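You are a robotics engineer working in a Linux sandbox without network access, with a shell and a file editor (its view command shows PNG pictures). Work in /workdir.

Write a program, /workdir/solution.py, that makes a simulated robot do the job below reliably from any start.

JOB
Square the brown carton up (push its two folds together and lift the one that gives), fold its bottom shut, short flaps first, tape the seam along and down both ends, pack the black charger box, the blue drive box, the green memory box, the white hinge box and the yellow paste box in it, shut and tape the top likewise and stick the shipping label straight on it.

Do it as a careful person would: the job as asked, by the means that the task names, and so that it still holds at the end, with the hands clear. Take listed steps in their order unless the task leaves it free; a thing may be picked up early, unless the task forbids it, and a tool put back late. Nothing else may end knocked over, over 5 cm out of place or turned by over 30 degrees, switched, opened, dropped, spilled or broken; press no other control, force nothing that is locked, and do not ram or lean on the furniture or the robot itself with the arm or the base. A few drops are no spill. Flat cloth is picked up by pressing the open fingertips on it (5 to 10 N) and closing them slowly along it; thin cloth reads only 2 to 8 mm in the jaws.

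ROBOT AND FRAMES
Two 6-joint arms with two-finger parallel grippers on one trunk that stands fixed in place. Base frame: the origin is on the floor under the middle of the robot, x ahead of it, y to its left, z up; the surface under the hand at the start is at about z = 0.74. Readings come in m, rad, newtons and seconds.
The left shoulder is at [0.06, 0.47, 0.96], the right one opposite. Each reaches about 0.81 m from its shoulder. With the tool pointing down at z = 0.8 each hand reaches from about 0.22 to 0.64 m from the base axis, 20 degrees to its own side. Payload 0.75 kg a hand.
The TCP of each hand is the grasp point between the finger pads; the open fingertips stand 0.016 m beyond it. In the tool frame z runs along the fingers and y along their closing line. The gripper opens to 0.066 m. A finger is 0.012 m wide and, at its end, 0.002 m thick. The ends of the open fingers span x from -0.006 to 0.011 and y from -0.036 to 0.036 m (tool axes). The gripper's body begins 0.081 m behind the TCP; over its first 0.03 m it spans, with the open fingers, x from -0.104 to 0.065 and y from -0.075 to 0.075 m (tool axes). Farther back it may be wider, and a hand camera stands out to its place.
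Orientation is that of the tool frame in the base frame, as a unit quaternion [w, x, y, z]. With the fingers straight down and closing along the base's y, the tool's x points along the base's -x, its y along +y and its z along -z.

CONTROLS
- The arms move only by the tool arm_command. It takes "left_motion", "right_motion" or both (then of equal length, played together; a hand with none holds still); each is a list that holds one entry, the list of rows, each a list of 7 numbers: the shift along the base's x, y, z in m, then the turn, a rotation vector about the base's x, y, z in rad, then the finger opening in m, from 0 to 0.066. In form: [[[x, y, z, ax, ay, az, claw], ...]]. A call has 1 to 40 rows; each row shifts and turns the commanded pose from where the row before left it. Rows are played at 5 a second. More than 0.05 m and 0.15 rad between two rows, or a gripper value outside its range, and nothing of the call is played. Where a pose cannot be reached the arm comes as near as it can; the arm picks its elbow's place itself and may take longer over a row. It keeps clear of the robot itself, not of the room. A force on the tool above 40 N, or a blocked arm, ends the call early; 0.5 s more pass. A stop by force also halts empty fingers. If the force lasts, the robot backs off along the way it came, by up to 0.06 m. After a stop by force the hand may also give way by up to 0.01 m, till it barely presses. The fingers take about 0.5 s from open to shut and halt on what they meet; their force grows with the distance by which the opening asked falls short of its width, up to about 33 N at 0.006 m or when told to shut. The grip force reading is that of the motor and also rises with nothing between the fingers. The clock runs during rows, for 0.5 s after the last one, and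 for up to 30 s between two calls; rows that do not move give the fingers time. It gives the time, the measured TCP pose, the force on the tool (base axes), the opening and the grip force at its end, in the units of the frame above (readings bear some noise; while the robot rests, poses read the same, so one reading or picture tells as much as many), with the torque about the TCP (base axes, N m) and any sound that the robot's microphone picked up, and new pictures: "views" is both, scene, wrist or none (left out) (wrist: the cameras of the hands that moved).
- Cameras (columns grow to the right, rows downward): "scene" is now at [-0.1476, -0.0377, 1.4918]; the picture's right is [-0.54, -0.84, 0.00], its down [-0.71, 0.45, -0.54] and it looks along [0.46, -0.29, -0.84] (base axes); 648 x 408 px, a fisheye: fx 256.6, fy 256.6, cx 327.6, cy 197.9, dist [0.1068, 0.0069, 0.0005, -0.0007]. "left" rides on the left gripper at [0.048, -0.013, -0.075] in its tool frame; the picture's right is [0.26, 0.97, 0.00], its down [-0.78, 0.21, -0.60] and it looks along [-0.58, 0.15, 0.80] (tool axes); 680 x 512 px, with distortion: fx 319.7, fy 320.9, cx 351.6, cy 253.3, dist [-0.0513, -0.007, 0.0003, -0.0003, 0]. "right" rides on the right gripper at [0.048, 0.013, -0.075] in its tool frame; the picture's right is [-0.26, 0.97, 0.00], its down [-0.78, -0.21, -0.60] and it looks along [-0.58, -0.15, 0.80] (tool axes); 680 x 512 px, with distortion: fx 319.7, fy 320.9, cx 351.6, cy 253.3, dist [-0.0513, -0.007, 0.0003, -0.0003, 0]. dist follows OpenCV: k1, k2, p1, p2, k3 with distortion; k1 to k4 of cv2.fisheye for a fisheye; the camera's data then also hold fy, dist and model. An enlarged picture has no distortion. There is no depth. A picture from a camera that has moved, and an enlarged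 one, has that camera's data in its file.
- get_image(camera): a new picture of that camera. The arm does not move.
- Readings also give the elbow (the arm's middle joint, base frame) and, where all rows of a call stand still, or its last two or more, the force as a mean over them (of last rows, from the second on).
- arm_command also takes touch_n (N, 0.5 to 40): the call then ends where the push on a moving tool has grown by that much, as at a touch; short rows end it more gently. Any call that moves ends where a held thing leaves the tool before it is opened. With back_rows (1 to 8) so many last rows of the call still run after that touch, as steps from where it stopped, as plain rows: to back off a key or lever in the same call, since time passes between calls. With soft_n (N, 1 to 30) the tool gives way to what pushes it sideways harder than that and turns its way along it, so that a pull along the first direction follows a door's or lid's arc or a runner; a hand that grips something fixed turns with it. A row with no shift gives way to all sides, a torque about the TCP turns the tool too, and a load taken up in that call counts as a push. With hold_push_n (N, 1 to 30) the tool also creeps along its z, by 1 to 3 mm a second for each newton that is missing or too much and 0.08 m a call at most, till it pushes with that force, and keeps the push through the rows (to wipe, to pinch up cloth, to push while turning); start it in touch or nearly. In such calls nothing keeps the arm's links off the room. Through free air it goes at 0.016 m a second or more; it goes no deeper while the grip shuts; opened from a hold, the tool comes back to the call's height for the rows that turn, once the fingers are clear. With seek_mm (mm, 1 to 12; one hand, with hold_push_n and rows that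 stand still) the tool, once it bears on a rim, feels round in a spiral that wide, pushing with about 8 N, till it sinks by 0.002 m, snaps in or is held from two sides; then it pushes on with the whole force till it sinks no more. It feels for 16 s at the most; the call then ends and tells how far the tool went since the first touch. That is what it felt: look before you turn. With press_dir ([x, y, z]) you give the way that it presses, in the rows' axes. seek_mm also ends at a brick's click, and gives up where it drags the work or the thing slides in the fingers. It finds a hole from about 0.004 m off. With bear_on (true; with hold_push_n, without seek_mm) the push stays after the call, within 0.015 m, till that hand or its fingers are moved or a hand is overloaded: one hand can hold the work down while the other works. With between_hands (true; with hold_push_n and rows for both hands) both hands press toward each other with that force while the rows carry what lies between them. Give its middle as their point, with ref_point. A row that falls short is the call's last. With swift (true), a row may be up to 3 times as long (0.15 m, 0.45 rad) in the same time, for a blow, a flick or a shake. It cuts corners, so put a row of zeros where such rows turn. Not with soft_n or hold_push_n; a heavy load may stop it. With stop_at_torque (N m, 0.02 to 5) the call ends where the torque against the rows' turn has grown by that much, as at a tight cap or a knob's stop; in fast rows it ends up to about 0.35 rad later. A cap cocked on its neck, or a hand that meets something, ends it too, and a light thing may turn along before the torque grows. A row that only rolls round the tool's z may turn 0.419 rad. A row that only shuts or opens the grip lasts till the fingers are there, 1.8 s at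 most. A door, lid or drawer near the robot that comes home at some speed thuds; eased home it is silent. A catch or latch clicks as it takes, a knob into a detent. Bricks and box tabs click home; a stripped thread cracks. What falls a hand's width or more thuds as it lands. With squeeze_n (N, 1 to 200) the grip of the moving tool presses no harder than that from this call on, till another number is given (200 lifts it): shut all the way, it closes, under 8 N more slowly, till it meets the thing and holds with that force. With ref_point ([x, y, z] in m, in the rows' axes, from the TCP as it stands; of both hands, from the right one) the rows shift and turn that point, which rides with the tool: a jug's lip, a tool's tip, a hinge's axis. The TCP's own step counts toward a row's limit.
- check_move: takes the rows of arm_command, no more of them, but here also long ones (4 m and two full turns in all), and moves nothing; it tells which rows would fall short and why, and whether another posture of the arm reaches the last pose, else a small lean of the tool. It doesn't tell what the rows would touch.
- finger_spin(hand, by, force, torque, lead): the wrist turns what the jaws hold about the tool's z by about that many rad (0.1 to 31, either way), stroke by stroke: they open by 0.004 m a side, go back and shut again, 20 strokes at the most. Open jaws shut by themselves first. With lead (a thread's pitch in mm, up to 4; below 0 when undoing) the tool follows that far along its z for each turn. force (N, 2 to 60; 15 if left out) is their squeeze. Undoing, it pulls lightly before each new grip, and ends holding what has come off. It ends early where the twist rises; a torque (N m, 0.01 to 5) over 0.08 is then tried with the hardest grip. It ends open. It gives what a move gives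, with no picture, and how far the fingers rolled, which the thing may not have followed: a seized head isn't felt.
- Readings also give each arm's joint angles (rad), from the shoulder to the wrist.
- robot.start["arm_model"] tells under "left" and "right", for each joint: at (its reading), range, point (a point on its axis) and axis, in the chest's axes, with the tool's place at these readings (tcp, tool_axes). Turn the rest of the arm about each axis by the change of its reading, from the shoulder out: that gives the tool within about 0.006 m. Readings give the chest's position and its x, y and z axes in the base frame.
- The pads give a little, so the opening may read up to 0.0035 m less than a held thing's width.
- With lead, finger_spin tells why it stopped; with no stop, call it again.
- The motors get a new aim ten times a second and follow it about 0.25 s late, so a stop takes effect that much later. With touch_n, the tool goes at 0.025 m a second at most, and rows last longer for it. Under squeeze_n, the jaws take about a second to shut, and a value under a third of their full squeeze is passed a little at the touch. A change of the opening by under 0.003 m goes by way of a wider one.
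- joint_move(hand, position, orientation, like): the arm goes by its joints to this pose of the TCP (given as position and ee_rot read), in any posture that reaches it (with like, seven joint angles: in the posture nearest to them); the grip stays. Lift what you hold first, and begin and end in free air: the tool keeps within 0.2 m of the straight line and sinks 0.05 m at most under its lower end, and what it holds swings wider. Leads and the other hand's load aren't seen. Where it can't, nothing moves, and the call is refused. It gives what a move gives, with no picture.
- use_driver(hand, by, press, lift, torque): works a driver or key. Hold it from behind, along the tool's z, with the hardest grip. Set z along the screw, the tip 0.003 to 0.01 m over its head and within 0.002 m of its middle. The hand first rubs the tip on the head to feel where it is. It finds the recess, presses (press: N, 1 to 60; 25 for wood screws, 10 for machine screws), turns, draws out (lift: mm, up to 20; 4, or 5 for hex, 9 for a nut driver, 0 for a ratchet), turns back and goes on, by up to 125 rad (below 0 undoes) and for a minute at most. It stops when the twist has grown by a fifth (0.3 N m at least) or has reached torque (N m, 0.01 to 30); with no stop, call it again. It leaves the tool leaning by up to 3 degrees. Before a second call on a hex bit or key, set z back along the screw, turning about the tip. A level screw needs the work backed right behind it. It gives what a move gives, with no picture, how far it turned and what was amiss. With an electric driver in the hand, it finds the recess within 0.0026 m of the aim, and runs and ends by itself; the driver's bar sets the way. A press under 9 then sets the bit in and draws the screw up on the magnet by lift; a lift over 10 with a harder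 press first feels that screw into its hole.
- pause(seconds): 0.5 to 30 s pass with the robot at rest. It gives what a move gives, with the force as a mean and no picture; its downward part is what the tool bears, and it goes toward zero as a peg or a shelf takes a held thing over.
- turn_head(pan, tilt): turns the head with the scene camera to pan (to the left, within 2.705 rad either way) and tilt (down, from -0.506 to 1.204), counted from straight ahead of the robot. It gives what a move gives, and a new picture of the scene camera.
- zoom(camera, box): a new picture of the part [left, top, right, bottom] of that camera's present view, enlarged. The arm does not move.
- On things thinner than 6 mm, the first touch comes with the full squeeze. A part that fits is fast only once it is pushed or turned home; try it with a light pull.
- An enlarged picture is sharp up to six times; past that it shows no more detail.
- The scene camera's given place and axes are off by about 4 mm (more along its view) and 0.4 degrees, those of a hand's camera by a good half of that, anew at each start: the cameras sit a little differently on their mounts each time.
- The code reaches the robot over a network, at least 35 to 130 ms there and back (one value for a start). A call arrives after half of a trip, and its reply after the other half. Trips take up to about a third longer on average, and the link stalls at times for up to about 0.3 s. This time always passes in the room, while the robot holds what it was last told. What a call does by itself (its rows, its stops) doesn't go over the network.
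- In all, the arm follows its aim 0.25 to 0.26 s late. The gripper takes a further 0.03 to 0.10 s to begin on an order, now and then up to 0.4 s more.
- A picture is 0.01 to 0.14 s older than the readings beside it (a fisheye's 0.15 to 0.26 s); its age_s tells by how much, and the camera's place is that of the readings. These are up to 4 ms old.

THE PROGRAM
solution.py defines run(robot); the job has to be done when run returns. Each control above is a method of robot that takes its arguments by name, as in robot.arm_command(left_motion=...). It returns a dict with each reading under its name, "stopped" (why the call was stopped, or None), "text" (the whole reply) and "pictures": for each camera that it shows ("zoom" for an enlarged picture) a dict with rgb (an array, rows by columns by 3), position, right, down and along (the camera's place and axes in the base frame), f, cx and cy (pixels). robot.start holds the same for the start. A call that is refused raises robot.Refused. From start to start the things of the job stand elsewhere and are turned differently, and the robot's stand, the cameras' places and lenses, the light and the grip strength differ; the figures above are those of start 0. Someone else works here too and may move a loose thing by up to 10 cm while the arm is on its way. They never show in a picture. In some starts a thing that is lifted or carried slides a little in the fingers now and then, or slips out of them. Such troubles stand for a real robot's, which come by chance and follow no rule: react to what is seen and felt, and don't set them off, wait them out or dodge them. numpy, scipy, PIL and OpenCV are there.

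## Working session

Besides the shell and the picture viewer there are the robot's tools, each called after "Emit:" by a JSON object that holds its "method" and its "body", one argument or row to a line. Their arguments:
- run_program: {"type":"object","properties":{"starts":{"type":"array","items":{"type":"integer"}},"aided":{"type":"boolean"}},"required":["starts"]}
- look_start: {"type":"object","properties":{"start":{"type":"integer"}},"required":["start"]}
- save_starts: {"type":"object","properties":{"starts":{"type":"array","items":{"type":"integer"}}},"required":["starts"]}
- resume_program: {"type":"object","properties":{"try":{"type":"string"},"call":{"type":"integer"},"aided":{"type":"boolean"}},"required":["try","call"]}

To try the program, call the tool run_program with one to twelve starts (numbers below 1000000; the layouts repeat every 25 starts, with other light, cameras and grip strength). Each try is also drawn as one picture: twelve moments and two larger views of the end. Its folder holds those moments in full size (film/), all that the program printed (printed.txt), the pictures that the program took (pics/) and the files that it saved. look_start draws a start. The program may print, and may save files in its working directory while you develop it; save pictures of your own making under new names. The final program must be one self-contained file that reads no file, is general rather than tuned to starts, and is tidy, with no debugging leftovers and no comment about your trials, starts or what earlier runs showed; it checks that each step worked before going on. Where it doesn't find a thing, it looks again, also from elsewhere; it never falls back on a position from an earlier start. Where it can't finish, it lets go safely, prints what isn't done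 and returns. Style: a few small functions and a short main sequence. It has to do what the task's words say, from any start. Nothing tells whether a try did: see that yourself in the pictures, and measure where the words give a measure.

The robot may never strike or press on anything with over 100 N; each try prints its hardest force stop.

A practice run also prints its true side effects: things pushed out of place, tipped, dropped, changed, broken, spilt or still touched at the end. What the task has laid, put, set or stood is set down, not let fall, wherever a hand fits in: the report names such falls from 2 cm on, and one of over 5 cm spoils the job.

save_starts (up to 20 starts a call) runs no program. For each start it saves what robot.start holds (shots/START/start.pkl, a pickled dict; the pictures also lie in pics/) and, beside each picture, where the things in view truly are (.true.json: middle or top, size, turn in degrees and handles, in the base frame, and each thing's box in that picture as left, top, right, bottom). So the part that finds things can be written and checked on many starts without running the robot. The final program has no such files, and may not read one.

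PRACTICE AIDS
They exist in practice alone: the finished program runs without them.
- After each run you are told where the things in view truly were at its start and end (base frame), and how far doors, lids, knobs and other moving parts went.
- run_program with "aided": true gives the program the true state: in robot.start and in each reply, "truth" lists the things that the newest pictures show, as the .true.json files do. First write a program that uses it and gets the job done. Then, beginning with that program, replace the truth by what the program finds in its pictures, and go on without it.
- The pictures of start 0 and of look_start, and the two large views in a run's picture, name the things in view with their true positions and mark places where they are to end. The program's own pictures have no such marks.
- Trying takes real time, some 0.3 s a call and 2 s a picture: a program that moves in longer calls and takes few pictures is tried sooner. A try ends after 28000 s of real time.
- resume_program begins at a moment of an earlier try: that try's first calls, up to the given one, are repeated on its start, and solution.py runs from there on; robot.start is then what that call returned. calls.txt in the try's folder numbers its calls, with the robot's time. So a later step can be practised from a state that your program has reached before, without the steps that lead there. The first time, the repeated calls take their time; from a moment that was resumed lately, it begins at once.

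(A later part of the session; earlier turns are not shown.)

```bash
cd /workdir && cat src/20_robot.py
```

```text
# ---------------------------------------------------------------- arms and cameras

JOINTS = [0, 1, 3, 4, 5, 6]
UPPER_ARM, FOREARM, HAND = np.array([0.0595, 0, 0.3]), 0.3, 0.2
LINK_MASSES = (0.8, 0.6, 0.9)
# Spread of an arm's errors: joint offsets, sag of shoulder and elbow, its mount, two links' lengths, the camera's seat.
ARM_ERRORS = np.r_[np.array([1, 0.5, 0.5, 3, 3, 3, 0.08, 0.08, 0.25]) * DEG, 0.01, 0.003, 0.003, 0.25 * DEG, 0.25 * DEG,
                   0.0007, 0.0007, [0.0025] * 3, [0.25 * DEG] * 3]
AS_READ = 0 * ARM_ERRORS
HEAD_ERRORS = np.r_[0.003, 0.003, 0.005, [0.35 * DEG] * 3]
# How far a joint gives per N m, and how far friction holds it back, idle and per N m.
GIVE = np.array([14.5, 3.0, 2.7, 11.0, 8.0, 25.0]) / 1000
DRAG = np.array([[4.2, 2.0, 5.8, 1.8, 1.2, 4.5], [0.0, 1.5, 0.6, 0.0, 0.0, 0.0]]) / 1000
# Points on the gripper's rail, its two cameras, its motor and one finger, in the tool frame.
GRIPPER = np.vstack([lattice([-0.033, -0.077, -0.098], [0.028, 0.077, -0.078], (3, 7, 2)),
                     lattice([0.042, -0.024, -0.094], [0.063, 0.024, -0.074], (2, 3, 2)),
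                     [[x, y, z] for y in (-0.027, 0, 0.027) for x, z in
                      ((-0.108, -0.097), (-0.117, -0.119), (-0.075, -0.139), (-0.07, -0.112), (-0.042, -0.132))],
                     lattice([-0.028, -0.03, -0.19], [0.028, 0.03, -0.135], (2, 3, 3))])
FINGER = np.vstack([lattice([-w, 0, z], [w, t, z], (2, 2, 1)) for w, t, z in
                    ((0.006, 0.002, TIP), (0.011, 0.007, 0), (0.017, 0.013, -0.02), (0.022, 0.017, -0.034), (0.027, 0.021, -0.048),
                     (0.03, 0.024, -0.063))])

FINGER_SHADE = np.vstack([FINGER[:-4] + [0.004, -0.002, 0.001], FINGER[:-4] * 1.2, block([0, 0.013, -0.062], [0.032, 0.017, 0])])
GRAIN = 0.0015
TABLE_GRID = np.stack(np.meshgrid(np.arange(0.19, 0.95, GRAIN), np.arange(-0.85, 0.75, GRAIN), TABLE, indexing="ij"), -1)[:, :, 0]

Aim = collections.namedtuple("Aim", "pose opening push", defaults=(None, None, None))
Sweep = collections.namedtuple("Sweep", "score points")


class Plan(collections.namedtuple("Plan", "score arm choice run postures opening")):
    """A run of one arm; its score is 1 with ample room and below 0 if it cannot be done."""

    @property
    def points(self):
        return np.vstack(self.arm.outline(self.postures, self.opening))


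class Arm:
    """One arm's kinematics, its calibration and what it was last told."""

    def __init__(self, name, start):
        model = start["arm_model"][name]
        self.name = name
        self.side = 1 if name == "left" else -1
        self.limits = np.array(model["range"])[JOINTS].T
        self.shoulder = np.array(model["point"][1]) + start["chest position"]
        self.errors = AS_READ
        self.read(start)
        self.seat = inverse(self.reading) @ View(start["pictures"][name]).told
        self.carry()
        self.opening, self.push = OPEN, np.zeros(3)
        self.command, self.goal, self.plan, self.trend = self.reading, self.pose, self.joints, np.zeros(6)

    def read(self, reply):
        w, x, y, z = reply[self.name + "_ee_rot"]
        self.reading = pose(reply[self.name + "_position"], Rotation.from_quat([x, y, z, w]).as_matrix())
        self.joints = self.solve(self.reading, np.array(reply[self.name + "_joint angles"])[JOINTS])[0]
        self.width = reply[self.name + "_width"]
        self.force = np.array(reply[self.name + "_force"])

    def carry(self, points=np.zeros((0, 3)), up=0 * Z, weight=0.0, middle=0 * Z, contact=TIP * Z):
        """Note what the hand holds, in the tool frame: its outline, its upper side, its weight and where it bears on the work."""
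        self.carried, self.up, self.load, self.contact = points, up, (weight, middle), contact

    @property
    def holds(self):
        """Whether the fingers are held apart by a load."""
        return len(self.carried) > 0 and self.width > self.opening + 0.003

    def build(self, errors):
        """The shoulder's frame, the upper arm and the forearm's length."""
        return pose(self.shoulder + errors[9:12], turn([*errors[12:14], 0])), UPPER_ARM + errors[14] * Z, FOREARM + errors[15]

    def chain(self, joints, errors=AS_READ):
        """Tool pose, and each joint's point and axis, at these angles."""
        roll = -self.side * Z
        own_axes = np.array([roll, Y, Y, roll, Y, roll])
        turns = turn(own_axes * joints[..., None])
        mount, upper_arm, forearm = self.build(errors)
        rotation, point, points, axes = mount[:3, :3], mount[:3, 3] + 0 * joints[..., :3], [], []
        for k, link in enumerate((0 * Z, upper_arm, forearm * Z, 0 * Z, 0 * Z, HAND * Z)):
            rotation = rotation @ turns[..., k, :, :]
            points.append(point)
            axes.append(rotation @ own_axes[k])
            point = point + rotation @ link
        return pose(point, rotation), np.stack(points, -2), np.stack(axes, -2)

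    def solve(self, target, near, errors=AS_READ):
        """The joint angles for a tool pose that are nearest to the given ones, and how much reach is to spare."""
        mount, upper_arm, forearm = self.build(errors)
        target = inverse(mount) @ target
        wrist = place(target, -HAND * Z)
        reach, swing = np.linalg.norm(wrist, axis=-1), bearing(wrist)
        upper, offset = np.linalg.norm(upper_arm), np.arctan2(upper_arm[0], upper_arm[2])
        bend = np.arccos(np.clip((reach ** 2 - upper ** 2 - forearm ** 2) / (2 * upper * forearm), -1, 1))
        lean = np.arccos(wrist[..., 2] / reach) - np.arctan2(forearm * np.sin(bend), upper + forearm * np.cos(bend))
        rest = turn(-Y * (lean + bend)[..., None]) @ turn(-Z * swing[..., None]) @ target[..., :3, :3]
        joints = np.stack([-self.side * swing, lean - offset, bend + offset, -self.side * bearing(rest[..., 2]),
                           np.arccos(np.clip(rest[..., 2, 2], -1, 1)),
                           -self.side * np.arctan2(rest[..., 2, 1], -rest[..., 2, 0])], -1)
        one, other = wrap(joints - near), wrap(flipped(joints) - near)
        return near + np.where((one ** 2 - other ** 2).sum(-1, keepdims=True) < 0, one, other), upper + forearm - reach

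    def outreach(self, joints):
        """How far the wrist stands ahead of the shoulder's upright axis."""
        return (self.chain(joints * [0, 1, 1, 0, 0, 0])[1][..., 3, :] - self.shoulder)[..., 0]

    def weight(self, joints):
        """The torque of the arm's own weight on each joint."""
        tool, points, axes = self.chain(joints)
        centres = [points[..., 1:3, :].mean(-2), points[..., 2:4, :].mean(-2), place(tool, -0.11 * Z)]
        return sum(-9.81 * mass * np.cross(axes, centre[..., None, :] - points)[..., 2] * (np.arange(6) <= last)
                   for mass, centre, last in zip(LINK_MASSES, centres, (1, 2, 5)))

    def twist(self, joints, errors):
        """How far each joint truly stands from its reading."""
        sag = (self.weight(joints) - [0, 6, 3, 0, 0, 0]) * [0, errors[6], errors[7], 0, 0, 0]
        return errors[:6] + sag + joints * [0, errors[8], 0, 0, 0, 0]

    def true_pose(self, joints, errors=None):
        errors = self.errors if errors is None else errors
        return self.chain(joints + self.twist(joints, errors), errors)[0]

    @property
    def pose(self):
        return self.true_pose(self.joints)

    def faces(self, point):
        """Whether the hand's camera is near a point and turned to it."""
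        local = place(inverse(self.pose @ self.seat), point)
        return np.linalg.norm(local) < min(0.45, local[2] / np.cos(42 * DEG))

    def camera_pose(self, view, errors):
        return self.true_pose(view.joints, errors) @ view.seat @ pose(errors[16:19], turn(errors[19:]))

    def posture(self, target, near):
        """The joint readings with which the tool truly is at the target, and how much reach is to spare."""
        actual, spare = self.solve(target, near + self.errors[:6], self.errors)
        return actual - self.twist(actual - self.errors[:6], self.errors), spare

    def follow(self, runs, onward):
        """The postures along runs of poses, for each way to begin them, and each one's least margin in rad."""
        first = wrap(self.posture(runs[:, 0], self.plan)[0])
        postures, margin = [first[None] if onward else np.array([first, wrap(flipped(first))])], np.inf
        for targets in runs.swapaxes(0, 1):
            joints, spare = self.posture(targets, postures[-1])
            inside = np.minimum(joints - self.limits[0], self.limits[1] - joints).min(-1)
            steady = 0.8 - np.abs(joints - postures[-1]).max(-1)
            bent = joints[..., 4] * np.sign(postures[0][..., 4]) - 0.1
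            margin = np.minimum(margin, np.min([inside, 15 * spare - 0.05 + 0 * inside, steady, bent], axis=0))
            postures.append(joints)
        return np.stack(postures[1:], -2), margin

    def outline(self, joints, opening):
        """Points along the links, on the gripper's body, and on the fingers and their load."""
        tool, points, _ = self.chain(joints + self.errors[:6], self.errors)
        links = np.concatenate([np.linspace(points[..., 1, :], points[..., 2, :], 6, axis=-2)[..., 2:, :],
                                np.linspace(points[..., 2, :], points[..., 3, :], 9, axis=-2)[..., 1:, :]], -2)
        finger = FINGER + opening / 2 * Y
        ends = place(tool, np.vstack([finger, finger * [1, -1, 1], self.carried]))
        return links.reshape(-1, 3), place(tool, GRIPPER).reshape(-1, 3), ends.reshape(-1, 3)

    def shades(self):
        """Sets of points that span what the fingers, their load, the gripper's body and the links hide."""
        links, body, _ = self.outline(self.joints, self.width)
        fingers = [place(self.pose, (FINGER_SHADE + self.width / 2 * Y) * [1, side, 1]) for side in (1, -1)]
        return fingers + [place(self.pose, np.vstack([self.carried, TIP * Z])), body] + [block(link, 0.035) for link in links]

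    def row(self, aim):
        """The next row toward an aim, allowing for calibration, sag, friction and the wanted push."""
        joints, _ = self.posture(aim.pose, self.plan)
        self.trend = np.clip(self.trend + (joints - self.plan) / 0.002, -1, 1)
        tool, points, axes = self.chain(joints)
        torque = self.weight(joints)
        for force, point in ((-self.load[0] * Z, self.load[1]), (-aim.push, self.contact)):
            torque += (axes * np.cross(place(tool, point) - points, force)).sum(1)
        lead = self.trend * (DRAG[0] + DRAG[1] * np.abs(torque)) - GIVE * torque
        step = gap(self.command, self.chain(joints + lead)[0])
        step /= max(1, np.linalg.norm(step[:3]) / 0.049, np.linalg.norm(step[3:]) / 0.148)
        self.command, self.plan = nudged(self.command, step), joints
        self.goal, self.opening, self.push = aim
        return np.r_[step, np.clip(aim.opening, 0, OPEN)].tolist()


def flipped(joints):
    """The other posture of the wrist that gives the same tool pose."""
    return joints * [1, 1, 1, 1, -1, 1] + [0, 0, 0, np.pi, 0, np.pi]


def as_aim(target):
    return target if isinstance(target, Aim) else Aim(target)


def densified(runs):
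    """Runs of poses with so many put between that no step is long."""
    steps = gap(runs[:, :-1], runs[:, 1:])
    lengths = np.maximum(np.linalg.norm(steps[..., :3], axis=-1) / 0.04, np.linalg.norm(steps[..., 3:], axis=-1) / 0.2)
    between = [nudged(runs[:, k], steps[:, k] * share) for k, length in enumerate(lengths.max(0))
               for share in np.linspace(0, 1, int(length) + 2)[1:]]
    return np.stack([runs[:, 0]] + between, 1)


def thinned(aims, begin):
    """Those of a path's aims that lie about a row apart."""
    kept = []
    for aim, following in zip(aims, aims[1:]):
        step = gap(kept[-1].pose if kept else begin, following.pose)
        if np.linalg.norm(step[:3]) > 0.048 or np.linalg.norm(step[3:]) > 0.144:
            kept.append(aim)
    return kept + aims[-1:]


def displaced(plan, change):
    """The plan with its run moved along with the thing that it works on."""
    return plan._replace(run=[aim._replace(pose=change @ aim.pose) for aim in plan.run])


def sound(plans, enough=0.12):
    return all(plan.score > enough for plan in plans)


def best_option(options, plans_for, patience=150):
    """The option whose worst plan is best, after that plan's score. The longer the search, the less is enough."""
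    best, effort = (0, None), 0
    for option in options:
        worst = np.inf
        for plan in plans_for(option):
            worst, effort = min(worst, plan.score), effort + isinstance(plan, Plan)
            if worst <= best[0]:
                break
        best = max(best, (worst, option), key=lambda entry: entry[0])
        if best[0] > 0.3 * (1 - effort / patience):
            break
    return best


class Rig:
    """The robot, moved and read in true coordinates, and the solids that it knows of."""

    def __init__(self, robot):
        self.robot = robot
        self.left, self.right = (Arm(name, robot.start) for name in HANDS)
        self.arms = (self.left, self.right)
        self.head_errors = np.zeros(6)
        self.balance = collections.defaultdict(float)
        self.heard = ""
        self.world = {"table": Solid(pose([0.6, 0, TABLE - 0.05]), [0.5, 1.5, 0.05]),
                      "trunk": Solid(pose([-0.1, 0, 0.6]), [0.275, 0.65, 0.24]),
                      "mast": Solid(pose([-0.25, 0, 1.2]), [0.12, 0.12, 0.5])}

    def other(self, arm):
        return self.right if arm is self.left else self.left

    def call(self, control, **arguments):
        try:
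            reply = getattr(self.robot, control)(**arguments)
        except self.robot.Refused as refusal:
            raise Failed(f"the robot refused a call ({refusal})") from None
        self.heard += "".join(line for line in reply["text"].splitlines() if line.startswith("heard"))
        if "left_position" in reply:
            for arm in self.arms:
                arm.read(reply)
        return reply

    def move(self, paths, speed=0.2, spin=0.6, rest=1, gently=False, **options):
        """Play {arm: [pose or Aim, ...]} together; gently, each stage ends at a creep."""
        tracks = {arm: [Aim(arm.goal, arm.opening, arm.push)] for arm in paths}
        for stage in zip(*paths.values()):
            begins = [track[-1] for track in tracks.values()]
            ends = [Aim(*(old if new is None else new for old, new in zip(begin, as_aim(end)))) for begin, end in zip(begins, stage)]
            gaps = [gap(begin.pose, end.pose) for begin, end in zip(begins, ends)]
            seconds = max(max(np.linalg.norm(g[:3]) / speed, np.linalg.norm(g[3:]) / spin,
                              np.linalg.norm(end.push - begin.push) / 15) for g, begin, end in zip(gaps, begins, ends))
            count = max(1, int(np.ceil(5 * seconds - 0.05)))
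            shares = np.arange(1, count + 1) / count
            if gently:
                creep = 1 - np.array([0.01, 0.006, 0.0035, 0.0015, 0]) / max(0.012, *(np.linalg.norm(g[:3]) for g in gaps))
                shares = np.r_[shares[shares < creep[0]], creep]
            for track, begin, end, g in zip(tracks.values(), begins, ends, gaps):
                track += [Aim(nudged(begin.pose, g * s), *(a + (b - a) * s for a, b in zip(begin[1:], end[1:]))) for s in shares]
        tracks = {arm: track[1:] + track[-1:] * rest for arm, track in tracks.items()}
        total = len(next(iter(tracks.values())))
        for part in np.array_split(np.arange(total), -(-total // 40)):
            motions = {arm.name + "_motion": [[arm.row(track[k]) for k in part]] for arm, track in tracks.items()}
            self.check(self.call("arm_command", **motions, **options), paths)

    def check(self, reply, arms):
        """Go on only if a move ran to its end."""
        reason = reply["stopped"] or "out of reach" * ("out of reach" in reply["text"])
        if reason:
            for arm in arms:
                self.sync(arm)
            raise (Slipped if "left the tool" in reason else Failed)(f"a move was cut short ({reason})")

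    def hop(self, arm, joints):
        """Send the arm to a posture by its joints; the robot's commanded pose is then the one kept here."""
        arm.command, arm.plan, arm.trend = arm.chain(joints)[0], joints, np.zeros(6)
        arm.row(Aim(arm.true_pose(joints), arm.opening, np.zeros(3)))
        x, y, z, w = Rotation.from_matrix(arm.command[:3, :3]).as_quat()
        return self.call("joint_move", hand=arm.name, position=arm.command[:3, 3].tolist(), orientation=[w, x, y, z],
                         like=np.insert(joints, 2, 0).tolist())

    def sync(self, arm):
        """Tell the arm to stay where it is."""
        self.hop(arm, arm.joints)

    def grip(self, arm, opening, squeeze=200):
        self.move({arm: [Aim(opening=opening)]}, rest=3 if squeeze > 40 else 7, squeeze_n=squeeze)

    @contextlib.contextmanager
    def supposing(self, changes):
        """Plan for a while as if these solids were in the world; None takes one out."""
        kept = self.world
        self.world = {name: solid for name, solid in {**kept, **changes}.items() if solid}
        try:
            yield
        finally:
            self.world = kept

    def room(self, points, ignore=()):
        """How far each point is from the nearest solid."""
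        return np.min([solid.distance(points) for name, solid in self.world.items() if name not in ignore], axis=0)

    def sweep(self, points):
        """How much room the carton has where it takes up these points."""
        points = np.reshape(points, (-1, 3))
        return Sweep(self.room(points, ("table", "carton")).min() / 0.03, points)

    def clearance(self, arm, postures, opening, touch=(), beside=None):
        """How far the arm keeps from the other arm and from all solids, but for those that its fingers may touch."""
        other = self.other(arm)
        links, body, ends = arm.outline(postures, opening)
        theirs = other.outline(*((beside.postures, beside.opening) if beside else (other.plan, other.opening)))
        gaps = [self.room(links).min() - 0.04, self.room(body).min(), self.room(ends, touch).min()]
        for points, radius in ((theirs[0], 0.045), (np.vstack(theirs[1:]), 0.008)):
            tree = spatial.cKDTree(points)
            gaps += [tree.query(mine, distance_upper_bound=0.14)[0].min() - radius - own
                     for mine, own in ((links, 0.04), (np.vstack([body, ends]), 0))]
        return min(gaps)

    def plan(self, arm, make, opening, touch=(), beside=None, onward=False, **choices):
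        """Of the runs that make gives for all choices, each listed best first, the one with the most to spare."""
        ranks = list(itertools.product(*(range(len(values)) for values in choices.values())))
        picks = [{name: values[k] for (name, values), k in zip(choices.items(), rank)} for rank in ranks]
        runs = [[as_aim(target) for target in make(**pick)] for pick in picks]
        poses = np.array([[arm.goal] * onward + [aim.pose for aim in run if aim.pose is not None] for run in runs])
        postures, margins = arm.follow(densified(poses), onward)
        cost = 0.05 * np.array([sum(rank) for rank in ranks]) + 0.04 * np.abs(postures[:, :, 0] - arm.plan).max(-1)
        merit = lambda spare, cost: np.where(spare < 0, spare - cost / 100, np.minimum(spare, 1) / (1 + cost))
        hopes, best = merit(margins / 0.25, cost), Plan(-np.inf, *[None] * 5)
        for wrist, k in zip(*np.unravel_index(np.argsort(-hopes, axis=None), hopes.shape)):
            if hopes[wrist, k] <= best.score or hopes[wrist, k] < 0 and best.arm:
                break
            spare = min(margins[wrist, k] / 0.25, self.clearance(arm, postures[wrist, k], opening, touch, beside) / 0.025)
            if merit(spare, cost[wrist, k]) > best.score:
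                best = Plan(float(merit(spare, cost[wrist, k])), arm, picks[k], runs[k], postures[wrist, k], opening)
        note("plan", make.__qualname__, arm.name, best.score, best.choice)
        return best

    def find_way(self, arm, goal, opening):
        """Postures that lead to the goal clear of everything, by way of one or two others if need be, and overturn no load."""
        chance, best = np.random.default_rng(0), (-np.inf, None)
        clear = lambda postures: min(self.clearance(arm, np.array(postures), max(opening, arm.opening)),
                                     arm.outreach(np.array(postures)).min() - 0.06)
        upright = lambda postures: (arm.true_pose(np.array(postures))[:, 2, :3] @ arm.up).min()
        wanted, lowest = min(0.025, clear([arm.plan, goal]) - 0.003), min(0.65, upright([arm.plan, goal])) - 0.15
        for trial in range(400):
            shares = np.sort(chance.random(0 if trial == 0 else 1 + trial % 2))
            spread = min(1, 0.15 + trial / 100) * np.array([0.5, 0.4, 0.4, 0.6, 0.5, 0.5])
            stops = [np.clip(arm.plan + (goal - arm.plan) * share + spread * (chance.normal(size=6) - [0, 1, 0, 0, 0, 0]),
                             arm.limits[0] + 0.1, arm.limits[1] - 0.1) for share in shares]
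            if stops and (upright(stops) < lowest or clear(stops) < 0.03):
                continue
            way = np.vstack([np.linspace(a, b, 2 + int(np.abs(b - a).max() / 0.08))[1:]
                             for a, b in zip([arm.plan] + stops, stops + [goal])])
            best = max(best, (clear(way) - 0.05 * max(0, lowest - upright(way)), way), key=lambda entry: entry[0])
            if best[0] >= wanted:
                break
        note("way", arm.name, trial, best[0], wanted)
        if best[0] < wanted - 0.015:
            raise Failed(f"the {arm.name} arm finds no clear way")
        return best[1]

    def travel(self, arm, goal, opening):
        """Bring the arm through free air to a posture; rows of poses cannot take it through a straight wrist."""
        way = self.find_way(arm, goal, opening)
        straight = np.abs(way[:, 4]) < 0.2
        straight[1:] |= straight[:-1]
        straight[0] = False
        for part in np.split(np.arange(len(way)), np.flatnonzero(np.diff(straight)) + 1):
            if straight[part[0]]:
                for joints in way[part[::-6][::-1]]:
                    self.check(self.hop(arm, joints), [arm])
            else:
                aims = [Aim(target, opening) for target in arm.true_pose(way[part])]
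                self.move({arm: thinned(aims, arm.goal)}, speed=0.24, spin=0.72, rest=2)

    def enter(self, *plans):
        """Bring the arms to where their plans begin."""
        for plan in plans:
            if plan.score < 0:
                raise Failed(f"the {plan.arm.name} arm cannot get at its work")
        for plan in plans:
            opening = plan.arm.opening if len(plan.arm.carried) else plan.opening
            if np.abs(plan.postures[0] - plan.arm.plan).max() > 0.002 or opening != plan.arm.opening:
                self.travel(plan.arm, plan.postures[0], opening)

    def play(self, plans, part, **options):
        """Play a slice of the plans' runs together."""
        self.move({plan.arm: plan.run[part] for plan in plans}, **options)

    def look(self, arm):
        """A picture of a hand's camera, at its true pose."""
        view = View(self.call("get_image", camera=arm.name)["pictures"][arm.name])
        view.arm, view.joints, view.seat = arm, arm.joints, inverse(arm.reading) @ view.told
        view.pose, view.balance = arm.camera_pose(view, arm.errors), self.balance[arm.name]
        view.blind = arm.shades()[:3] + [points for points in self.other(arm).shades() if view.shows(points, -300).all()]
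        return view

    def turn_head(self, pan, tilt):
        self.overview = View(self.call("turn_head", pan=pan, tilt=tilt)["pictures"]["scene"])
        return self.overview

    def survey(self, points):
        """An enlarged picture of the head's camera that holds these points, at its true pose."""
        pixels = self.overview.pixels(points).reshape(-1, 2)
        middle, half = (pixels.max(0) + pixels.min(0)) / 2, np.ptp(pixels, axis=0).max() / 2
        size = np.array(self.overview.rgb.shape[1::-1])
        box = np.r_[np.maximum(middle - half, 0), np.minimum(middle + half, size)]
        view = View(self.call("zoom", camera="scene", box=[int(v) for v in box])["pictures"]["zoom"])
        view.arm = None
        view.pose, view.balance = view.told @ pose(self.head_errors[:3], turn(self.head_errors[3:])), self.balance["head"]
        view.blind = [block([0.14, 0, 0.82], [0.034, 0.61, 0.016])] + self.left.shades() + self.right.shades()
        return view

    def panorama(self):
        """The whole table as the head would see it if it looked straight down."""
        tiles = [self.survey(block([x, y, TABLE], [0.19, 0.21, 0])) for x in (0.76, 0.4) for y in (-0.65, 0.55, -0.25, 0.15)]
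        eye, focal = tiles[0].eye, (tiles[0].eye[2] - TABLE) / GRAIN
        view = View(dict(rgb=np.zeros(TABLE_GRID.shape, np.uint8), f=focal, position=eye, right=Y, down=X, along=-Z,
                         **dict(zip(("cy", "cx"), (eye - TABLE_GRID[0, 0]) / GRAIN))))
        for tile in tiles:
            shown = tile.shows(TABLE_GRID)
            view.rgb[shown] = tile.sample(TABLE_GRID)[shown]
        view.arm, view.balance, view.blind = None, tile.balance, tile.blind
        return view
```

```bash
cd /workdir && cat src/35_seeing.py src/40_things.py
```

```text
# ---------------------------------------------------------------- seeing

# The least and the greatest tones of each colour.
TINTS = {"brown": ((-1.4, -0.14, -0.14), (0.9, 0.14, 0.2)), "wood": ((-1.4, -0.07, -0.14), (0.9, 0.14, 0.2)),
         "red": ((-1.5, 0.35, -0.7), (1, 3, 0)),
         "blue": ((-1.5, -3, -3), (1, -0.3, -0.52)), "green": ((-1.5, -3, -0.12), (1, -0.35, 3)),
         "yellow": ((-1.2, -0.25, 0.3), (1, 0.12, 4)), "orange": ((-1.2, 0.08, 0.04), (0.8, 0.5, 1.5)),
         "white": ((0.0, -0.33, -0.42), (2, -0.08, -0.14)), "black": ((-5, -0.45, -0.55), (-0.08, -0.1, -0.17)),
         "pale": ((-0.25, -0.33, -0.42), (2, -0.05, -0.1)), "dark": ((-5, -0.45, -0.55), (-0.2, 0.03, 0.03))}

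Sighting = collections.namedtuple("Sighting", "score share frame")


def tinted(tones, low, high):
    """How surely tones lie between bounds."""
    inside = np.minimum(tones - np.float32(low), np.float32(high) - tones)
    return np.clip(np.minimum(np.minimum(inside[..., 0], inside[..., 1]), inside[..., 2]) / 0.06 + 0.5, 0, 1)


class Look:
    """What a thing shows: the edges of its solids, each with the colour beside it (None: it only hides others)."""

    trust = 0.45

    def __init__(self, parts, step, wanted=lambda pairs: pairs):
        self.solids = [solid for solid, _ in parts]
        edges = [(wanted(solid.edges(step)), TINTS[tint]) for solid, tint in parts if tint]
        self.edges = np.vstack([pairs for pairs, _ in edges])
        self.bounds = np.float32([bounds for pairs, bounds in edges for _ in pairs])
        self.stride = 0.012 / np.linalg.norm(self.edges[:, 0, :2], axis=1).max()

    def evidence(self, view, frame, frames, width):
        """For frames near the given one, how well each edge point in sight lies within a width of such an edge."""
        eye = place(inverse(frame), view.eye)
        seen = ~np.any([solid.hides(eye, self.edges[:, 0]) for solid in self.solids], axis=0)
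        seen = np.flatnonzero(seen)[::1 + len(self.edges) // 200 * (len(frames) > 500)]
        edges, (low, high) = self.edges[seen], self.bounds[seen].swapaxes(0, 1)
        way = np.diff(view.pixels(place(frame, edges)), axis=1)[:, 0] + 1e-9
        reach = np.maximum(1.2, width * view.focal[0] / np.linalg.norm(edges[:, 0] - eye, axis=1))
        across = unit(way)[:, ::-1] * [1, -1] * reach[:, None]
        pixels = view.pixels(place(frames, edges[:, 0]))
        one, other = view.tones_at(pixels + across), view.tones_at(pixels - across)
        contrast = np.linalg.norm(one - other, axis=-1)
        return np.maximum(tinted(one, low, high), tinted(other, low, high)) * contrast / (contrast + 0.12)

    def score(self, views, frame, frames, width):
        """What cannot be seen counts neither for nor against a frame."""
        return sum(np.nansum(self.evidence(view, frame, frames, width) - 0.2, axis=1) for view in views) / len(self.edges)

    def fit(self, views, frame, spread, leash=0.0, pivot=np.eye(4)):
        """The best frame within about a spread of shifts and turns, in its own axes or those of a pivot on it."""
        chance, spread = np.random.default_rng(0), np.array(spread, float)
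        varied = lambda steps: frame @ pivot @ nudged(np.eye(4), steps * spread) @ inverse(pivot)
        middle, cover = np.zeros(6), np.eye(6)
        count = 60 * np.count_nonzero(spread)
        for width in np.geomspace(max(spread[:3].max() / 1.5, 0.0015), 0.0007, 3 + 2 * np.count_nonzero(spread)):
            steps = chance.multivariate_normal(middle, cover, count) * (spread > 0)
            frames = varied(np.vstack([middle, steps]))
            scores = self.score(views, frames[0], frames[1:], width) - leash * (steps ** 2).sum(1)
            best = steps[np.argsort(-scores)[:count // 8]]
            middle, cover = best.mean(0), 0.3 * cover + np.cov(best.T)
        return self.judge(views, varied(middle))

    def judge(self, views, frame, width=0.0015):
        found = np.hstack([self.evidence(view, frame, frame[None], width)[0] for view in views])
        return Sighting(np.nansum(found - 0.2) / len(self.edges), np.nansum(found) / (np.isfinite(found).sum() + 10), frame)

    def search(self, views, spots, yaws, count=4):
        """Sightings of the likeliest few level frames, well apart, of those at these spots and turns."""
        yaws = np.arange(*yaws, self.stride)
        scores = np.array([self.score(views, level(*spots.mean(0), yaw), pose(spots, turn(yaw * Z)), 0.005) for yaw in yaws])
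        for _ in range(count):
            k, best = np.unravel_index(scores.argmax(), scores.shape)
            yield self.settle(views, level(*spots[best], yaws[k]))
            scores[np.ix_(np.abs(yaws - yaws[k]) < 2.5 * self.stride, np.linalg.norm(spots - spots[best], axis=1) < 0.025)] = -1

    def settle(self, views, frame):
        return self.fit(views, frame, [0.005, 0.005, 0, 0, 0, 0.6 * self.stride])


class PrintedLook(Look):
    """Lines of print can pass for edges, so the best place is also sought farther round."""

    trust = 0.55

    def settle(self, views, frame):
        near = super().settle(views, frame)
        return max(near, self.fit(views, near.frame, [0.02, 0.012, 0, 0, 0, 0.08]), key=lambda seen: seen.score)


class BoxLook(PrintedLook):
    """A box shows its colour on its top, too; but for the white one, the print takes up part of that."""

    def __init__(self, half, tint):
        super().__init__([(Solid(pose(), half), {"white": "pale", "black": "dark"}.get(tint, tint))], 0.01)
        self.top, self.tint = lattice(half * [-0.8, -0.75, 1], half * [0.8, 0.75, 1], (12, 6, 1)), tint

    def judge(self, views, frame, width=0.0015):
        found = np.hstack([tinted(tones_of(view, place(frame, self.top)), *TINTS[self.tint]) for view in views])
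        filled = (np.nansum(found) + 8) / (np.isfinite(found).sum() + 8) / {"white": 0.88, "black": 0.48}.get(self.tint, 0.56)
        return Sighting(*min(1, filled) ** 2 * np.array(super().judge(views, frame, width)[:2]), frame)


def tones_of(view, points):
    return view.tones_at(view.pixels(points)[None])[0]


def white_balance(rig, views):
    """Learn the tones of the table's wood in each camera."""
    table = lattice([0.25, -0.5, TABLE], [0.65, 0.25, TABLE], (20, 30, 1))
    for name, arm in (("head", None), *zip(HANDS, rig.arms)):
        tones = np.vstack([tones_of(view, table) for view in views if view.arm is arm])
        rig.balance[name] = np.median(tones[tinted(tones, (3.5, 0.08, 0.15), (5.5, 0.35, 0.5)) > 0.5], axis=0)


# ---------------------------------------------------------------- the things of the job

CARD, FLAP, AJAR = 0.0035, 0.091, 0.058
LENGTH, BREADTH, DEPTH = 0.24, 0.18, 0.101
BODY = np.array([BREADTH / 2 + CARD, LENGTH / 2 + CARD, DEPTH / 2])
FLAT = 88
BOXES = {"blue drive box": (0.105, 0.052, 0.022), "green memory box": (0.095, 0.042, 0.019),
         "black charger box": (0.1, 0.055, 0.036), "white hinge box": (0.085, 0.05, 0.028),
         "yellow paste box": (0.11, 0.032, 0.022)}
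# The label's half size, the feeder's with the label's free end, and where on the feeder the label lies.
LABEL, FEEDER, LABEL_SEAT = np.array([0.06, 0.0455, 0.0003]), np.array([0.071, 0.06, 0.0375]), np.array([-0.011, 0, 0.0375])
# The tape gun as it lies on its side, x from handle to roller: the middles and sizes of its parts.
ROLLER, ROLLER_RADIUS = np.array([0.141, -0.0495, 0.027]), 0.0128
ROLL, ROLL_RADIUS = np.array([0.039, 0.009, 0.027]), 0.054
HANDLE, HANDLE_HALF = np.array([-0.088, -0.016, 0.027]), np.array([0.065, 0.01, 0.016])
GUN_WEIGHT = 4.5
GUN_OUTLINE = np.vstack([ring(middle + side * 0.027 * Z, radius, count) for side in (-1, 1) for middle, radius, count in
                         ((ROLL, ROLL_RADIUS, 12), (ROLLER, ROLLER_RADIUS, 6))]
                        + [lattice(HANDLE - HANDLE_HALF, HANDLE + HANDLE_HALF, (5, 2, 2))])


def new_box(name, on_its_side=False):
    half = np.array(BOXES[name])[[0, 2, 1] if on_its_side else [0, 1, 2]] / 2
    return Solid(pose((TABLE + half[2]) * Z), half, BoxLook(half, name.split()[0]))


def new_feeder():
    parts = [(Solid(pose(LABEL_SEAT), LABEL), "white"), (Solid(pose([0.016, 0, -0.001]), [0.054, 0.059, 0.036]), "black")]
    return Solid(pose((TABLE + FEEDER[2]) * Z), FEEDER, PrintedLook(parts, 0.014))


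@dataclasses.dataclass
class Carton:
    """The carton: the frame under its middle (y along it, to the left), how often it has been tumbled, how high its upper
    flaps stand, by how many degrees its end walls lean to the right while it lies, and whether its inside counts as room."""

    frame: np.ndarray
    tumbles: int = 0
    flaps: float = FLAP
    lean: float = 0.0
    short_flaps_in: bool = False
    hollow: bool = False

    def but(self, **changes):
        return dataclasses.replace(self, **changes)

    @property
    def middle(self):
        """The level frame at its middle; the first tumble brings the bottom up, the third the top."""
        return shifted(self.frame, (BODY[0], BODY[2] + FLAP, BODY[0], BODY[2] + CARD)[self.tumbles] * Z)

    @property
    def body(self):
        """The frame at its middle, with z toward its bottom."""
        return self.middle @ pose(0 * Z, turn((self.tumbles - 1) * np.pi / 2 * Y))

    @property
    def lid(self):
        """The level frame between the hinges of the upper long flaps."""
        return shifted(self.middle, BODY[2] * Z)

    @property
    def ends(self):
        """How far the bottom flaps and the top flaps stand out."""
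        return ((FLAP, FLAP), (self.flaps, FLAP), (CARD, FLAP), (CARD, self.flaps))[self.tumbles]

    @property
    def sway(self):
        """How far the leaning end walls take the upper wall from its place, in the body's frame."""
        return BREADTH * (heading(-self.lean * DEG) - X)

    @property
    def solid(self):
        bottom, top = self.ends
        return Solid(self.body @ pose((self.sway + (bottom - top) * Z) / 2), BODY + (self.sway * [1, -1, 1] + (bottom + top) * Z) / 2)

    @property
    def corners(self):
        return self.solid.corners

    @property
    def hinges(self):
        """The middles of the four folds between its walls, in the body's frame."""
        return np.array([[-BREADTH / 2, side * LENGTH / 2, 0] + upper * (BREADTH * X + self.sway)
                         for upper, side in ((0, 1), (0, -1), (1, -1), (1, 1))])

    @property
    def skin(self):
        """Points all over its walls and standing flaps, in the body's frame."""
        rim = np.linspace(self.hinges, np.roll(self.hinges, -1, 0), 8).reshape(-1, 1, 3)
        return (rim + np.linspace(-BODY[2] - self.ends[1], BODY[2] + self.ends[0], 8)[:, None] * Z).reshape(-1, 3)

    def wall(self, number):
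        """A wall in the carton's frame, with its x outward; the odd ones are the end walls."""
        begin, end = self.hinges[[number, (number + 1) % 4]]
        frame = inverse(self.frame) @ self.body @ level(*(begin + end) / 2, bearing(end - begin) - np.pi / 2)
        return Solid(frame @ pose(CARD / 2 * X), [CARD / 2, np.linalg.norm(end - begin) / 2 + CARD / 2, DEPTH / 2 - number % 2 * CARD])

    def flap(self, number, way, fold):
        """A wall's bottom flap (way 1) or top flap (way -1), folded by an angle."""
        wall = self.wall(number)
        hinge = wall.frame @ pose([-CARD / 2, 0, way * wall.half[2]], turn(-way * fold * Y))
        return Solid(hinge @ pose([CARD / 2, 0, way * FLAP / 2]), [CARD / 2, wall.half[1] - 0.006, FLAP / 2])

    @property
    def look(self):
        """Walls and flaps; flaps that stand ajar only hide."""
        parts = [(self.wall(number), "brown") for number in range(4)]
        for number, (way, out) in itertools.product(range(4), zip((1, -1), self.ends)):
            out = CARD if number % 2 and self.short_flaps_in and way == 2 - self.tumbles else out
            parts.append((self.flap(number, way, np.arccos((out - CARD) / (FLAP - CARD))), None if CARD < out < FLAP else "brown"))
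        return Look(parts, 0.022)

    def distance(self, points):
        if self.hollow:
            local = place(inverse(self.lid), points)
            sideways = (np.abs(local[..., :2]) - BODY[:2] + CARD).max(-1)
            return np.hypot(sideways, np.maximum(local[..., 2] - FLAP + 0.025, 0))
        return self.solid.distance(points)


class Gun:
    """The tape gun where it lies."""

    look = Look([(Disc(ROLL + 0.024 * Z, 0.0355), "red"), (Disc(ROLL + 0.024 * Z, ROLL_RADIUS), "orange"),
                 (Disc(ROLLER + 0.027 * Z, 0.0122), "black"), (Solid(pose(HANDLE), HANDLE_HALF - 0.001), "red")], 0.013)
    frame, home, returned = pose(TABLE * Z), pose(), True

    @property
    def at_home(self):
        astray = gap(self.home, self.frame)
        return np.linalg.norm(astray[:3]) < 0.025 and abs(astray[5]) < 22 * DEG

    @property
    def corners(self):
        return place(self.frame, GUN_OUTLINE)

    def distance(self, points):
        local = place(inverse(self.frame), points)
        rounds = [np.maximum(np.linalg.norm((local - middle)[..., :2], axis=-1) - radius, local[..., 2] - 0.06)
                  for middle, radius in ((ROLL, ROLL_RADIUS), (ROLLER - [0.015, -0.008, 0], 0.03))]
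        return np.min(rounds + [Solid(pose(HANDLE), HANDLE_HALF).distance(local)], axis=0)


class Clutter:
    """Whatever else stands on the table, from a map of its heights on every sixth point of the table's grid."""

    def __init__(self, heights):
        self.cell = 6 * GRAIN
        free = heights[..., None] <= np.arange(50) * self.cell
        self.room = (ndimage.distance_transform_edt(free) - 0.5).astype(np.float32) * self.cell

    def distance(self, points):
        cells = np.moveaxis((points - TABLE_GRID[0, 0]) / self.cell, -1, 0)
        return ndimage.map_coordinates(self.room, cells, order=1, mode="nearest")
```

```bash
cd /workdir && cat src/50_finding.py src/90_main.py
```

```text
# ---------------------------------------------------------------- finding things

def spots_round(middle, radius):
    """Points on a fine grid in a level disc."""
    spots = lattice(middle - [radius, radius, 0], middle + [radius, radius, 0], [int(radius / 0.0035)] * 2 + [1])
    return spots[np.linalg.norm(spots - middle, axis=1) < radius]


def sure(seen):
    return seen.share > 0.3 and seen.score > 0.04


def bare_table(view):
    """Where the panorama shows wood, shiny patches included, and where it shows something else."""
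    brown = tinted(view.tones, *TINTS["wood"]) > 0.5
    smooth = np.linalg.norm(np.gradient(view.tones, axis=(0, 1)), axis=(0, 3)) < 0.04
    patches, count = ndimage.label(smooth)
    wood = brown | smooth & (ndimage.mean(brown, patches, np.arange(count + 1)) > 0.6)[patches]
    other = ndimage.binary_opening(~wood & np.isfinite(view.tones[..., 0]), np.ones((7, 7)))
    other = ndimage.binary_fill_holes(np.pad(other, ((0, 1), (0, 0)), constant_values=True))[:-1]
    return wood & ~other, other


def stands_free(view, box, frame):
    """How much bare table shows round a box."""
    rim = place(frame, lattice(-box.half - [0.012, 0.012, 0], box.half + [0.012, 0.012, 0], (12, 8, 1)))
    bare = tinted(tones_of(view, rim[~Solid(frame, box.half + 0.004).hides(view.eye, rim)]), *TINTS["brown"])
    return np.nansum(bare) / (np.isfinite(bare).sum() + 1)


def scan_for(rig, view, name, thing, tint, mark, middle, radius, yaw):
    """Find a thing in the panorama, at those spots round a middle that have its colour at a mark."""
    spots, wood = spots_round(np.r_[middle[:2], thing.frame[2, 3]], radius), bare_table(view)[0]
    near = lambda found, size: view.sample(spots[None] + mark, cv2.blur(np.float32(found), (int(size / GRAIN),) * 2))[0]
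    likely = (near(tinted(view.tones, *TINTS[tint]) > 0.5, 0.06) > 0.08) & (near(wood, 0.12) > 0.15)
    likely &= np.minimum(*(reach(arm, spots) for arm in rig.arms)) < 0.79
    worth = lambda seen: seen.score * (stands_free(view, thing, seen.frame) ** 2 if name in BOXES else 1)
    best = max(thing.look.search([view], spots[likely], (-yaw, yaw), 10 if name in BOXES else 4) if likely.any() else [], key=worth, default=None)
    note("scan", name, best and best.score, best and best.share)
    thing.frame, rig.world[name] = best.frame if best else shifted(thing.frame, middle * [1, 1, 0]), thing
    return bool(best) and sure(best)


def map_clutter(rig, view):
    """Note the table's edges, the wall on its right, and all on it that is neither bare wood nor a thing of the job.

    What hides the table to its far end is a board that leans back; all else is low."""
    wood, other, grid = (part[::6, ::6] for part in (*bare_table(view), TABLE_GRID))
    right = np.argmax(wood[:45].mean(0) > 0.25)
    front = np.argmax(wood[:, right:90].mean(1) > 0.15)
    other[:front + 2], other[:, :right + 4] = False, False
    other &= ~ndimage.binary_dilation(np.isnan(view.tones[::6, ::6, 0]))
    hiding = other & np.logical_and.accumulate(~wood[::-1])[::-1]
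    boards = np.logical_or.accumulate(ndimage.binary_propagation(hiding, np.ones((1, 3)), other))
    rig.zone = np.array([grid[front, right, :2], [0.75, 0.6]])
    slopes = 6 * GRAIN * np.tan(62 * DEG) * ndimage.grey_closing(np.cumsum(boards, 0), (1, 9))
    rig.world["clutter"] = Clutter(np.maximum(0.035 * other, slopes))
    rig.world["wall"] = Solid(pose([0.5, grid[0, right, 1] - 0.61, 1]), [1, 0.5, 1])


def scan(rig):
    """Find the flat carton, and round it all else that the job needs."""
    view, carton = rig.panorama(), Carton(pose(TABLE * Z), lean=FLAT)
    doubtful = [] if scan_for(rig, view, "carton", carton, "brown", 0 * Z, np.array([0.41, -0.15, 0]), 0.24, 0.7) else ["carton"]
    middle = carton.frame[:3, 3]
    wanted = [("label feeder", new_feeder(), "white", LABEL_SEAT, middle + 0.2 * Y, 0.35, 1.1),
              ("tape gun", Gun(), "red", ROLL + 0.024 * Z, middle - 0.4 * Y, 0.25, 0.9)]
    wanted += [(name, new_box(name), name.split()[0], BOXES[name][2] / 2 * Z, middle, 0.47, np.pi / 2)
               for name in sorted(BOXES, key=lambda name: name.startswith(("black", "white")))]
    for name, thing, *hints in wanted:
        doubtful += [] if scan_for(rig, view, name, thing, *hints) else [name]
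        view.hide(thing.corners)
    map_clutter(rig, view)
    behind = rig.world["label feeder"].middle + 0.1 * heading(bearing(rig.world["label feeder"].middle - view.eye))
    for name in doubtful:
        try:
            locate(rig, name)
        except Failed:
            rig.world[name].frame[:2, 3] = behind[:2]
            locate(rig, name)


def screened(rig, view, thing):
    """A picture with those things of the job blanked out that stand nearer to its camera than this one."""
    distance = lambda thing: np.linalg.norm((thing.corners.mean(0) - view.eye)[:2])
    for name in ("carton", "label feeder", "tape gun", *BOXES):
        other = rig.world.get(name, thing)
        if distance(other) < distance(thing) and view.shows(other.corners, -900).all():
            view.hide(other.corners)
    return view


def plan_lookout(rig, arm, point, swings):
    """The hand's camera looks at a point from a way off."""
    def run(swing, tilt, distance):
        toward = heading(bearing(point - arm.shoulder) + swing * DEG)
        axes = slanted(tilt, toward, np.cross(Z, toward))
        return [pose(point - axes @ place(arm.seat, [0, -0.15 * distance, distance]), axes)]

    return rig.plan(arm, run, OPEN, swing=swings, tilt=(-10, 10, -25, 25), distance=(0.26, 0.32, 0.38))


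def glance(rig, plan):
    """A picture from where a plan begins; the arm then goes back."""
    before = plan.arm.plan, plan.arm.opening
    rig.enter(plan)
    view = rig.look(plan.arm)
    rig.travel(plan.arm, *before)
    return view


def outlooks(rig, thing, hands):
    """More and more pictures of a thing: of these hands, of the head and other hands, and then from elsewhere."""
    middle, corners = thing.corners.mean(0), thing.corners
    views = [screened(rig, rig.look(arm), thing) for arm in hands if arm.faces(middle)]
    if views:
        yield views
    views += [screened(rig, rig.look(arm), thing) for arm in rig.arms if arm not in hands and arm.faces(middle)]
    views += [screened(rig, rig.survey(np.vstack([corners, block(middle, [0.14, 0.14, 0])])), thing)]
    yield views
    for swings, arm in itertools.product(((0, 25, -25), (60, 45), (-60, -45)), rig.arms):
        plan = plan_lookout(rig, arm, middle, swings)
        if sound([plan]) and not len(arm.carried) and not arm.push.any():
            views.append(screened(rig, glance(rig, plan), thing))
            yield views


def sight(views, thing, swing):
    """The best sighting of a thing where it was, or else round about and turned by up to a swing."""
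    look, yaw = thing.look, bearing(thing.frame[:3, 0])
    best = look.settle(views, thing.frame)
    if best.share > look.trust:
        return best
    return max(best, *look.search(views, spots_round(thing.frame[:3, 3], 0.13), (yaw - swing, yaw + swing)), key=lambda seen: seen.score)


def sight_box(views, name, box):
    """The best sighting of a box; its shape is changed if it has tipped on to its side or back."""
    best, tipped = sight(views, box, np.pi / 2), new_box(name, on_its_side=box.half[2] < box.half[1])
    tipped.frame = shifted(best.frame if sure(best) else box.frame, (tipped.half[2] - box.half[2]) * Z)
    other = tipped.look.fit(views, tipped.frame, [0.008, 0.012, 0, 0, 0, 0.15]) if sure(best) else sight(views, tipped, np.pi / 2)
    if other.share > 0.42 and other.score > max(0.1, 1.17 * best.score):
        box.half, box.look, best = tipped.half, tipped.look, other
        note("tipped", name, box.half)
    return best


def locate(rig, name, hands=()):
    """Look for a thing, note where it is, and give the change of its frame."""
    thing = rig.world[name]
    for views in outlooks(rig, thing, hands):
        best = sight_box(views, name, thing) if name in BOXES else sight(views, thing, 0.6)
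        witness(rig, name, best, views)
        as_expected = best.share > 0.45 and np.linalg.norm(gap(thing.frame, best.frame)[:2]) < 0.012
        if sure(best) and (as_expected or not all(view.arm for view in views)):
            change, thing.frame = best.frame @ inverse(thing.frame), best.frame
            return change
    raise Failed(f"the {name} is not to be seen")


def lose(rig, arm, name, thing, hold):
    """Note that a thing, which the hand had at this pose in the thing's frame, lies on the table under it."""
    held = arm.pose @ inverse(hold)
    thing.frame = level(*held[:2, 3], thing.frame[2, 3], bearing(held[:3, 0]))
    rig.world[name] = thing
    arm.carry()


def approach(rig, name, plans, close=True):
    """Bring the hands to a thing and look at it again, with their own cameras first if close; fit the plans to where it is."""
    corners = rig.world[name].corners
    rig.enter(*plans)
    change = locate(rig, name, [plan.arm for plan in plans] * close)
    if np.linalg.norm(place(change, corners) - corners, axis=1).max() > 0.015:
        raise Failed(f"the {name} is no longer where it was")
    return [displaced(plan, change) for plan in plans]


def find_carton(rig, expected, former):
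    """Note whether the carton is as expected, or else as it was before."""
    views = [screened(rig, rig.survey(np.vstack([expected.corners, former.corners])), expected)]
    seen = expected.look.settle(views, expected.frame)
    rig.world["carton"] = expected
    witness(rig, "carton", seen, views)
    if seen.share < 0.45:
        sightings = [(sight(views, carton, 0.6), carton) for carton in (expected, former)]
        seen, rig.world["carton"] = max(sightings, key=lambda pair: pair[0].share)
    rig.world["carton"].frame = seen.frame
    if not sure(seen):
        locate(rig, "carton")
    return rig.world["carton"] is expected


def find_lean(rig, carton):
    """Note whether the lying carton stands square, leans or is flat, and where it is."""
    views = [screened(rig, rig.survey(np.vstack([carton.but(lean=lean).corners for lean in (-30, FLAT)])), carton)]

    def leaning(lean):
        shape = carton.but(lean=lean)
        shape.frame = shape.look.fit(views, carton.frame, [0.005, 0.016, 0, 0, 0, 0.05]).frame
        return sight(views, shape, 0.3), lean

    best = leaning(0)
    if best[0].share < 0.45:
        best = max(best, *map(leaning, (15, 30, 45, 55, 65, 75, FLAT)), key=lambda pair: pair[0].score)
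    carton.frame, carton.lean = best[0].frame, best[1]
    witness(rig, "carton", best[0], views)


def find_folds(rig, carton, numbers):
    """By how many degrees the upper flaps of these walls are folded."""
    way, views = 2 - carton.tumbles, [rig.survey(carton.but(flaps=FLAP).corners)]
    long_fold = np.arccos((carton.flaps - CARD) / (FLAP - CARD))

    def share(number, fold):
        flap = carton.flap(number, way, fold * DEG)
        others = [carton.wall(k) for k in range(4)] + [carton.flap(k, way, long_fold) for k in (0, 2) if k != number]
        off_hinge = lambda pairs: pairs[way * place(inverse(flap.frame), pairs[:, 0])[:, 2] > -0.025]
        return Look([(flap, "brown")] + [(other, None) for other in others], 0.008, off_hinge).judge(views, carton.frame, 0.003).share

    folds = [max(range(0, 101, 5), key=functools.partial(share, number)) for number in numbers]
    note("folds", folds, angles(rig))
    return folds


def find_hold(rig, play):
    """Note how the gun sits in the hand: it can turn on the pads, twist between them by some play, and hardly shift."""
    arm = rig.right
    views = [rig.survey(block(place(arm.pose @ inverse(GUN_HOLD), ROLL), 0.11))]
    views[0].blind = rig.left.shades()
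    gun = lambda raised: arm.pose @ pose(0 * Z, turn([0, raised, -play / 2])) @ inverse(GUN_HOLD)
    best = Gun.look.fit(views, gun(play / 4), [0.0015, 0.0007, 0.0015, 0.5 * DEG, play / 2, play], 0.004, GUN_HOLD)
    if not sure(best):
        loose = [Gun.look.fit(views, gun(raised * DEG), [0.006, 0.001, 0.006, DEG, 4 * DEG, 4 * DEG], 0.002, GUN_HOLD)
                 for raised in (0, 12, 24, 34, 42)]
        best = max([best, *filter(sure, loose)], key=lambda seen: seen.score)
    witness(rig, "held gun", best, views)
    if np.linalg.norm(gap(gun(0), best.frame)[3:]) > 16 * DEG:
        raise Failed("the tape gun has turned in the fingers")
    if best.share > 0.22:
        take_hold(arm, inverse(best.frame) @ arm.pose)


# ---------------------------------------------------------------- the job

def turn_bottom_up(rig, carton):
    move_carton(rig, carton, 1, work_spots(), plan_closing)


def lay_down(rig, carton):
    move_carton(rig, carton, 2, spots_near(level(0.4, -0.22, TABLE, 10 * DEG), (0.08, 0.12, 20 * DEG), (9, 9, 5)), plan_tumble)


def stand_up(rig, carton):
    move_carton(rig, carton, 3, packing_spots(rig), plan_packing)


def slide_to_work(rig, carton):
    move_carton(rig, carton, 3, work_spots(), plan_closing)


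def back_off(rig):
    """Stop pressing and lift the hands; draw the empty ones back and park them."""
    busy = [arm for arm in rig.arms if np.abs(arm.joints - PARKED).max() > 0.2]
    for arm in busy:
        rig.sync(arm)
    for arm in busy:
        if len(arm.carried):
            rig.move({arm: [shifted(arm.goal, 0.1 * Z)]}, speed=0.08)
        else:
            rig.grip(arm, min(OPEN, max(arm.width, arm.opening) + 0.012))
            rig.move({arm: [shifted(arm.goal @ pose(-0.03 * Z), 0.03 * Z)]}, speed=0.08)
    park(rig, *(arm for arm in busy if not len(arm.carried)))


def persist(rig, step, *arguments, tries=4):
    """Do a step, and after trouble back off and try it again."""
    for left in reversed(range(tries)):
        try:
            return step(rig, *arguments)
        except Failed as trouble:
            note("TROUBLE", trouble)
            if not left:
                raise
            with contextlib.suppress(Failed):
                back_off(rig)


def steps():
    """The job's steps in order: what each does, and how."""
    def shutting(side):
        return [(f"fold the {side} short flaps", fold_short_flaps), (f"fold the {side} long flaps", fold_long_flaps),
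                (f"tape the {side}", tape_seam)]

    packing = [(what, functools.partial(step, name=name)) for name in BOXES for what, step in
               [(f"pack the {name}", pack_box), (f"push the {name} to its end", push_to_end)][:1 + (name in ENDS)]]
    return [("square the carton up", square_up), ("turn it bottom up", turn_bottom_up), *shutting("bottom"),
            ("lay it down", lay_down), ("stand it up", stand_up), *packing, ("slide it out", slide_to_work),
            *shutting("top"), ("stick the label on", stick_label), ("rub the label on", rub_label)]


def let_go(rig):
    """Lower what the hands still hold on to what lies under it, open them and park them."""
    for arm in rig.arms:
        with contextlib.suppress(Failed):
            for _ in range(4 * bool(len(arm.carried))):
                rig.move({arm: [shifted(arm.goal, -rig.room(place(arm.goal, arm.carried)).min() * Z)]}, speed=0.05)
        arm.carry()
    with contextlib.suppress(Failed):
        back_off(rig)


def run(robot):
    rig, to_do = Rig(robot), steps()
    try:
        persist(rig, calibrate)
        persist(rig, scan)
        while to_do:
            persist(rig, lambda rig: to_do[0][1](rig, rig.world["carton"]))
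            to_do.pop(0)
        print("The carton is packed, taped and labelled.")
    except Exception as trouble:
        let_go(rig)
        print(f"Stopped, as {trouble}. Not done: {', '.join(what for what, _ in to_do)}.")
```

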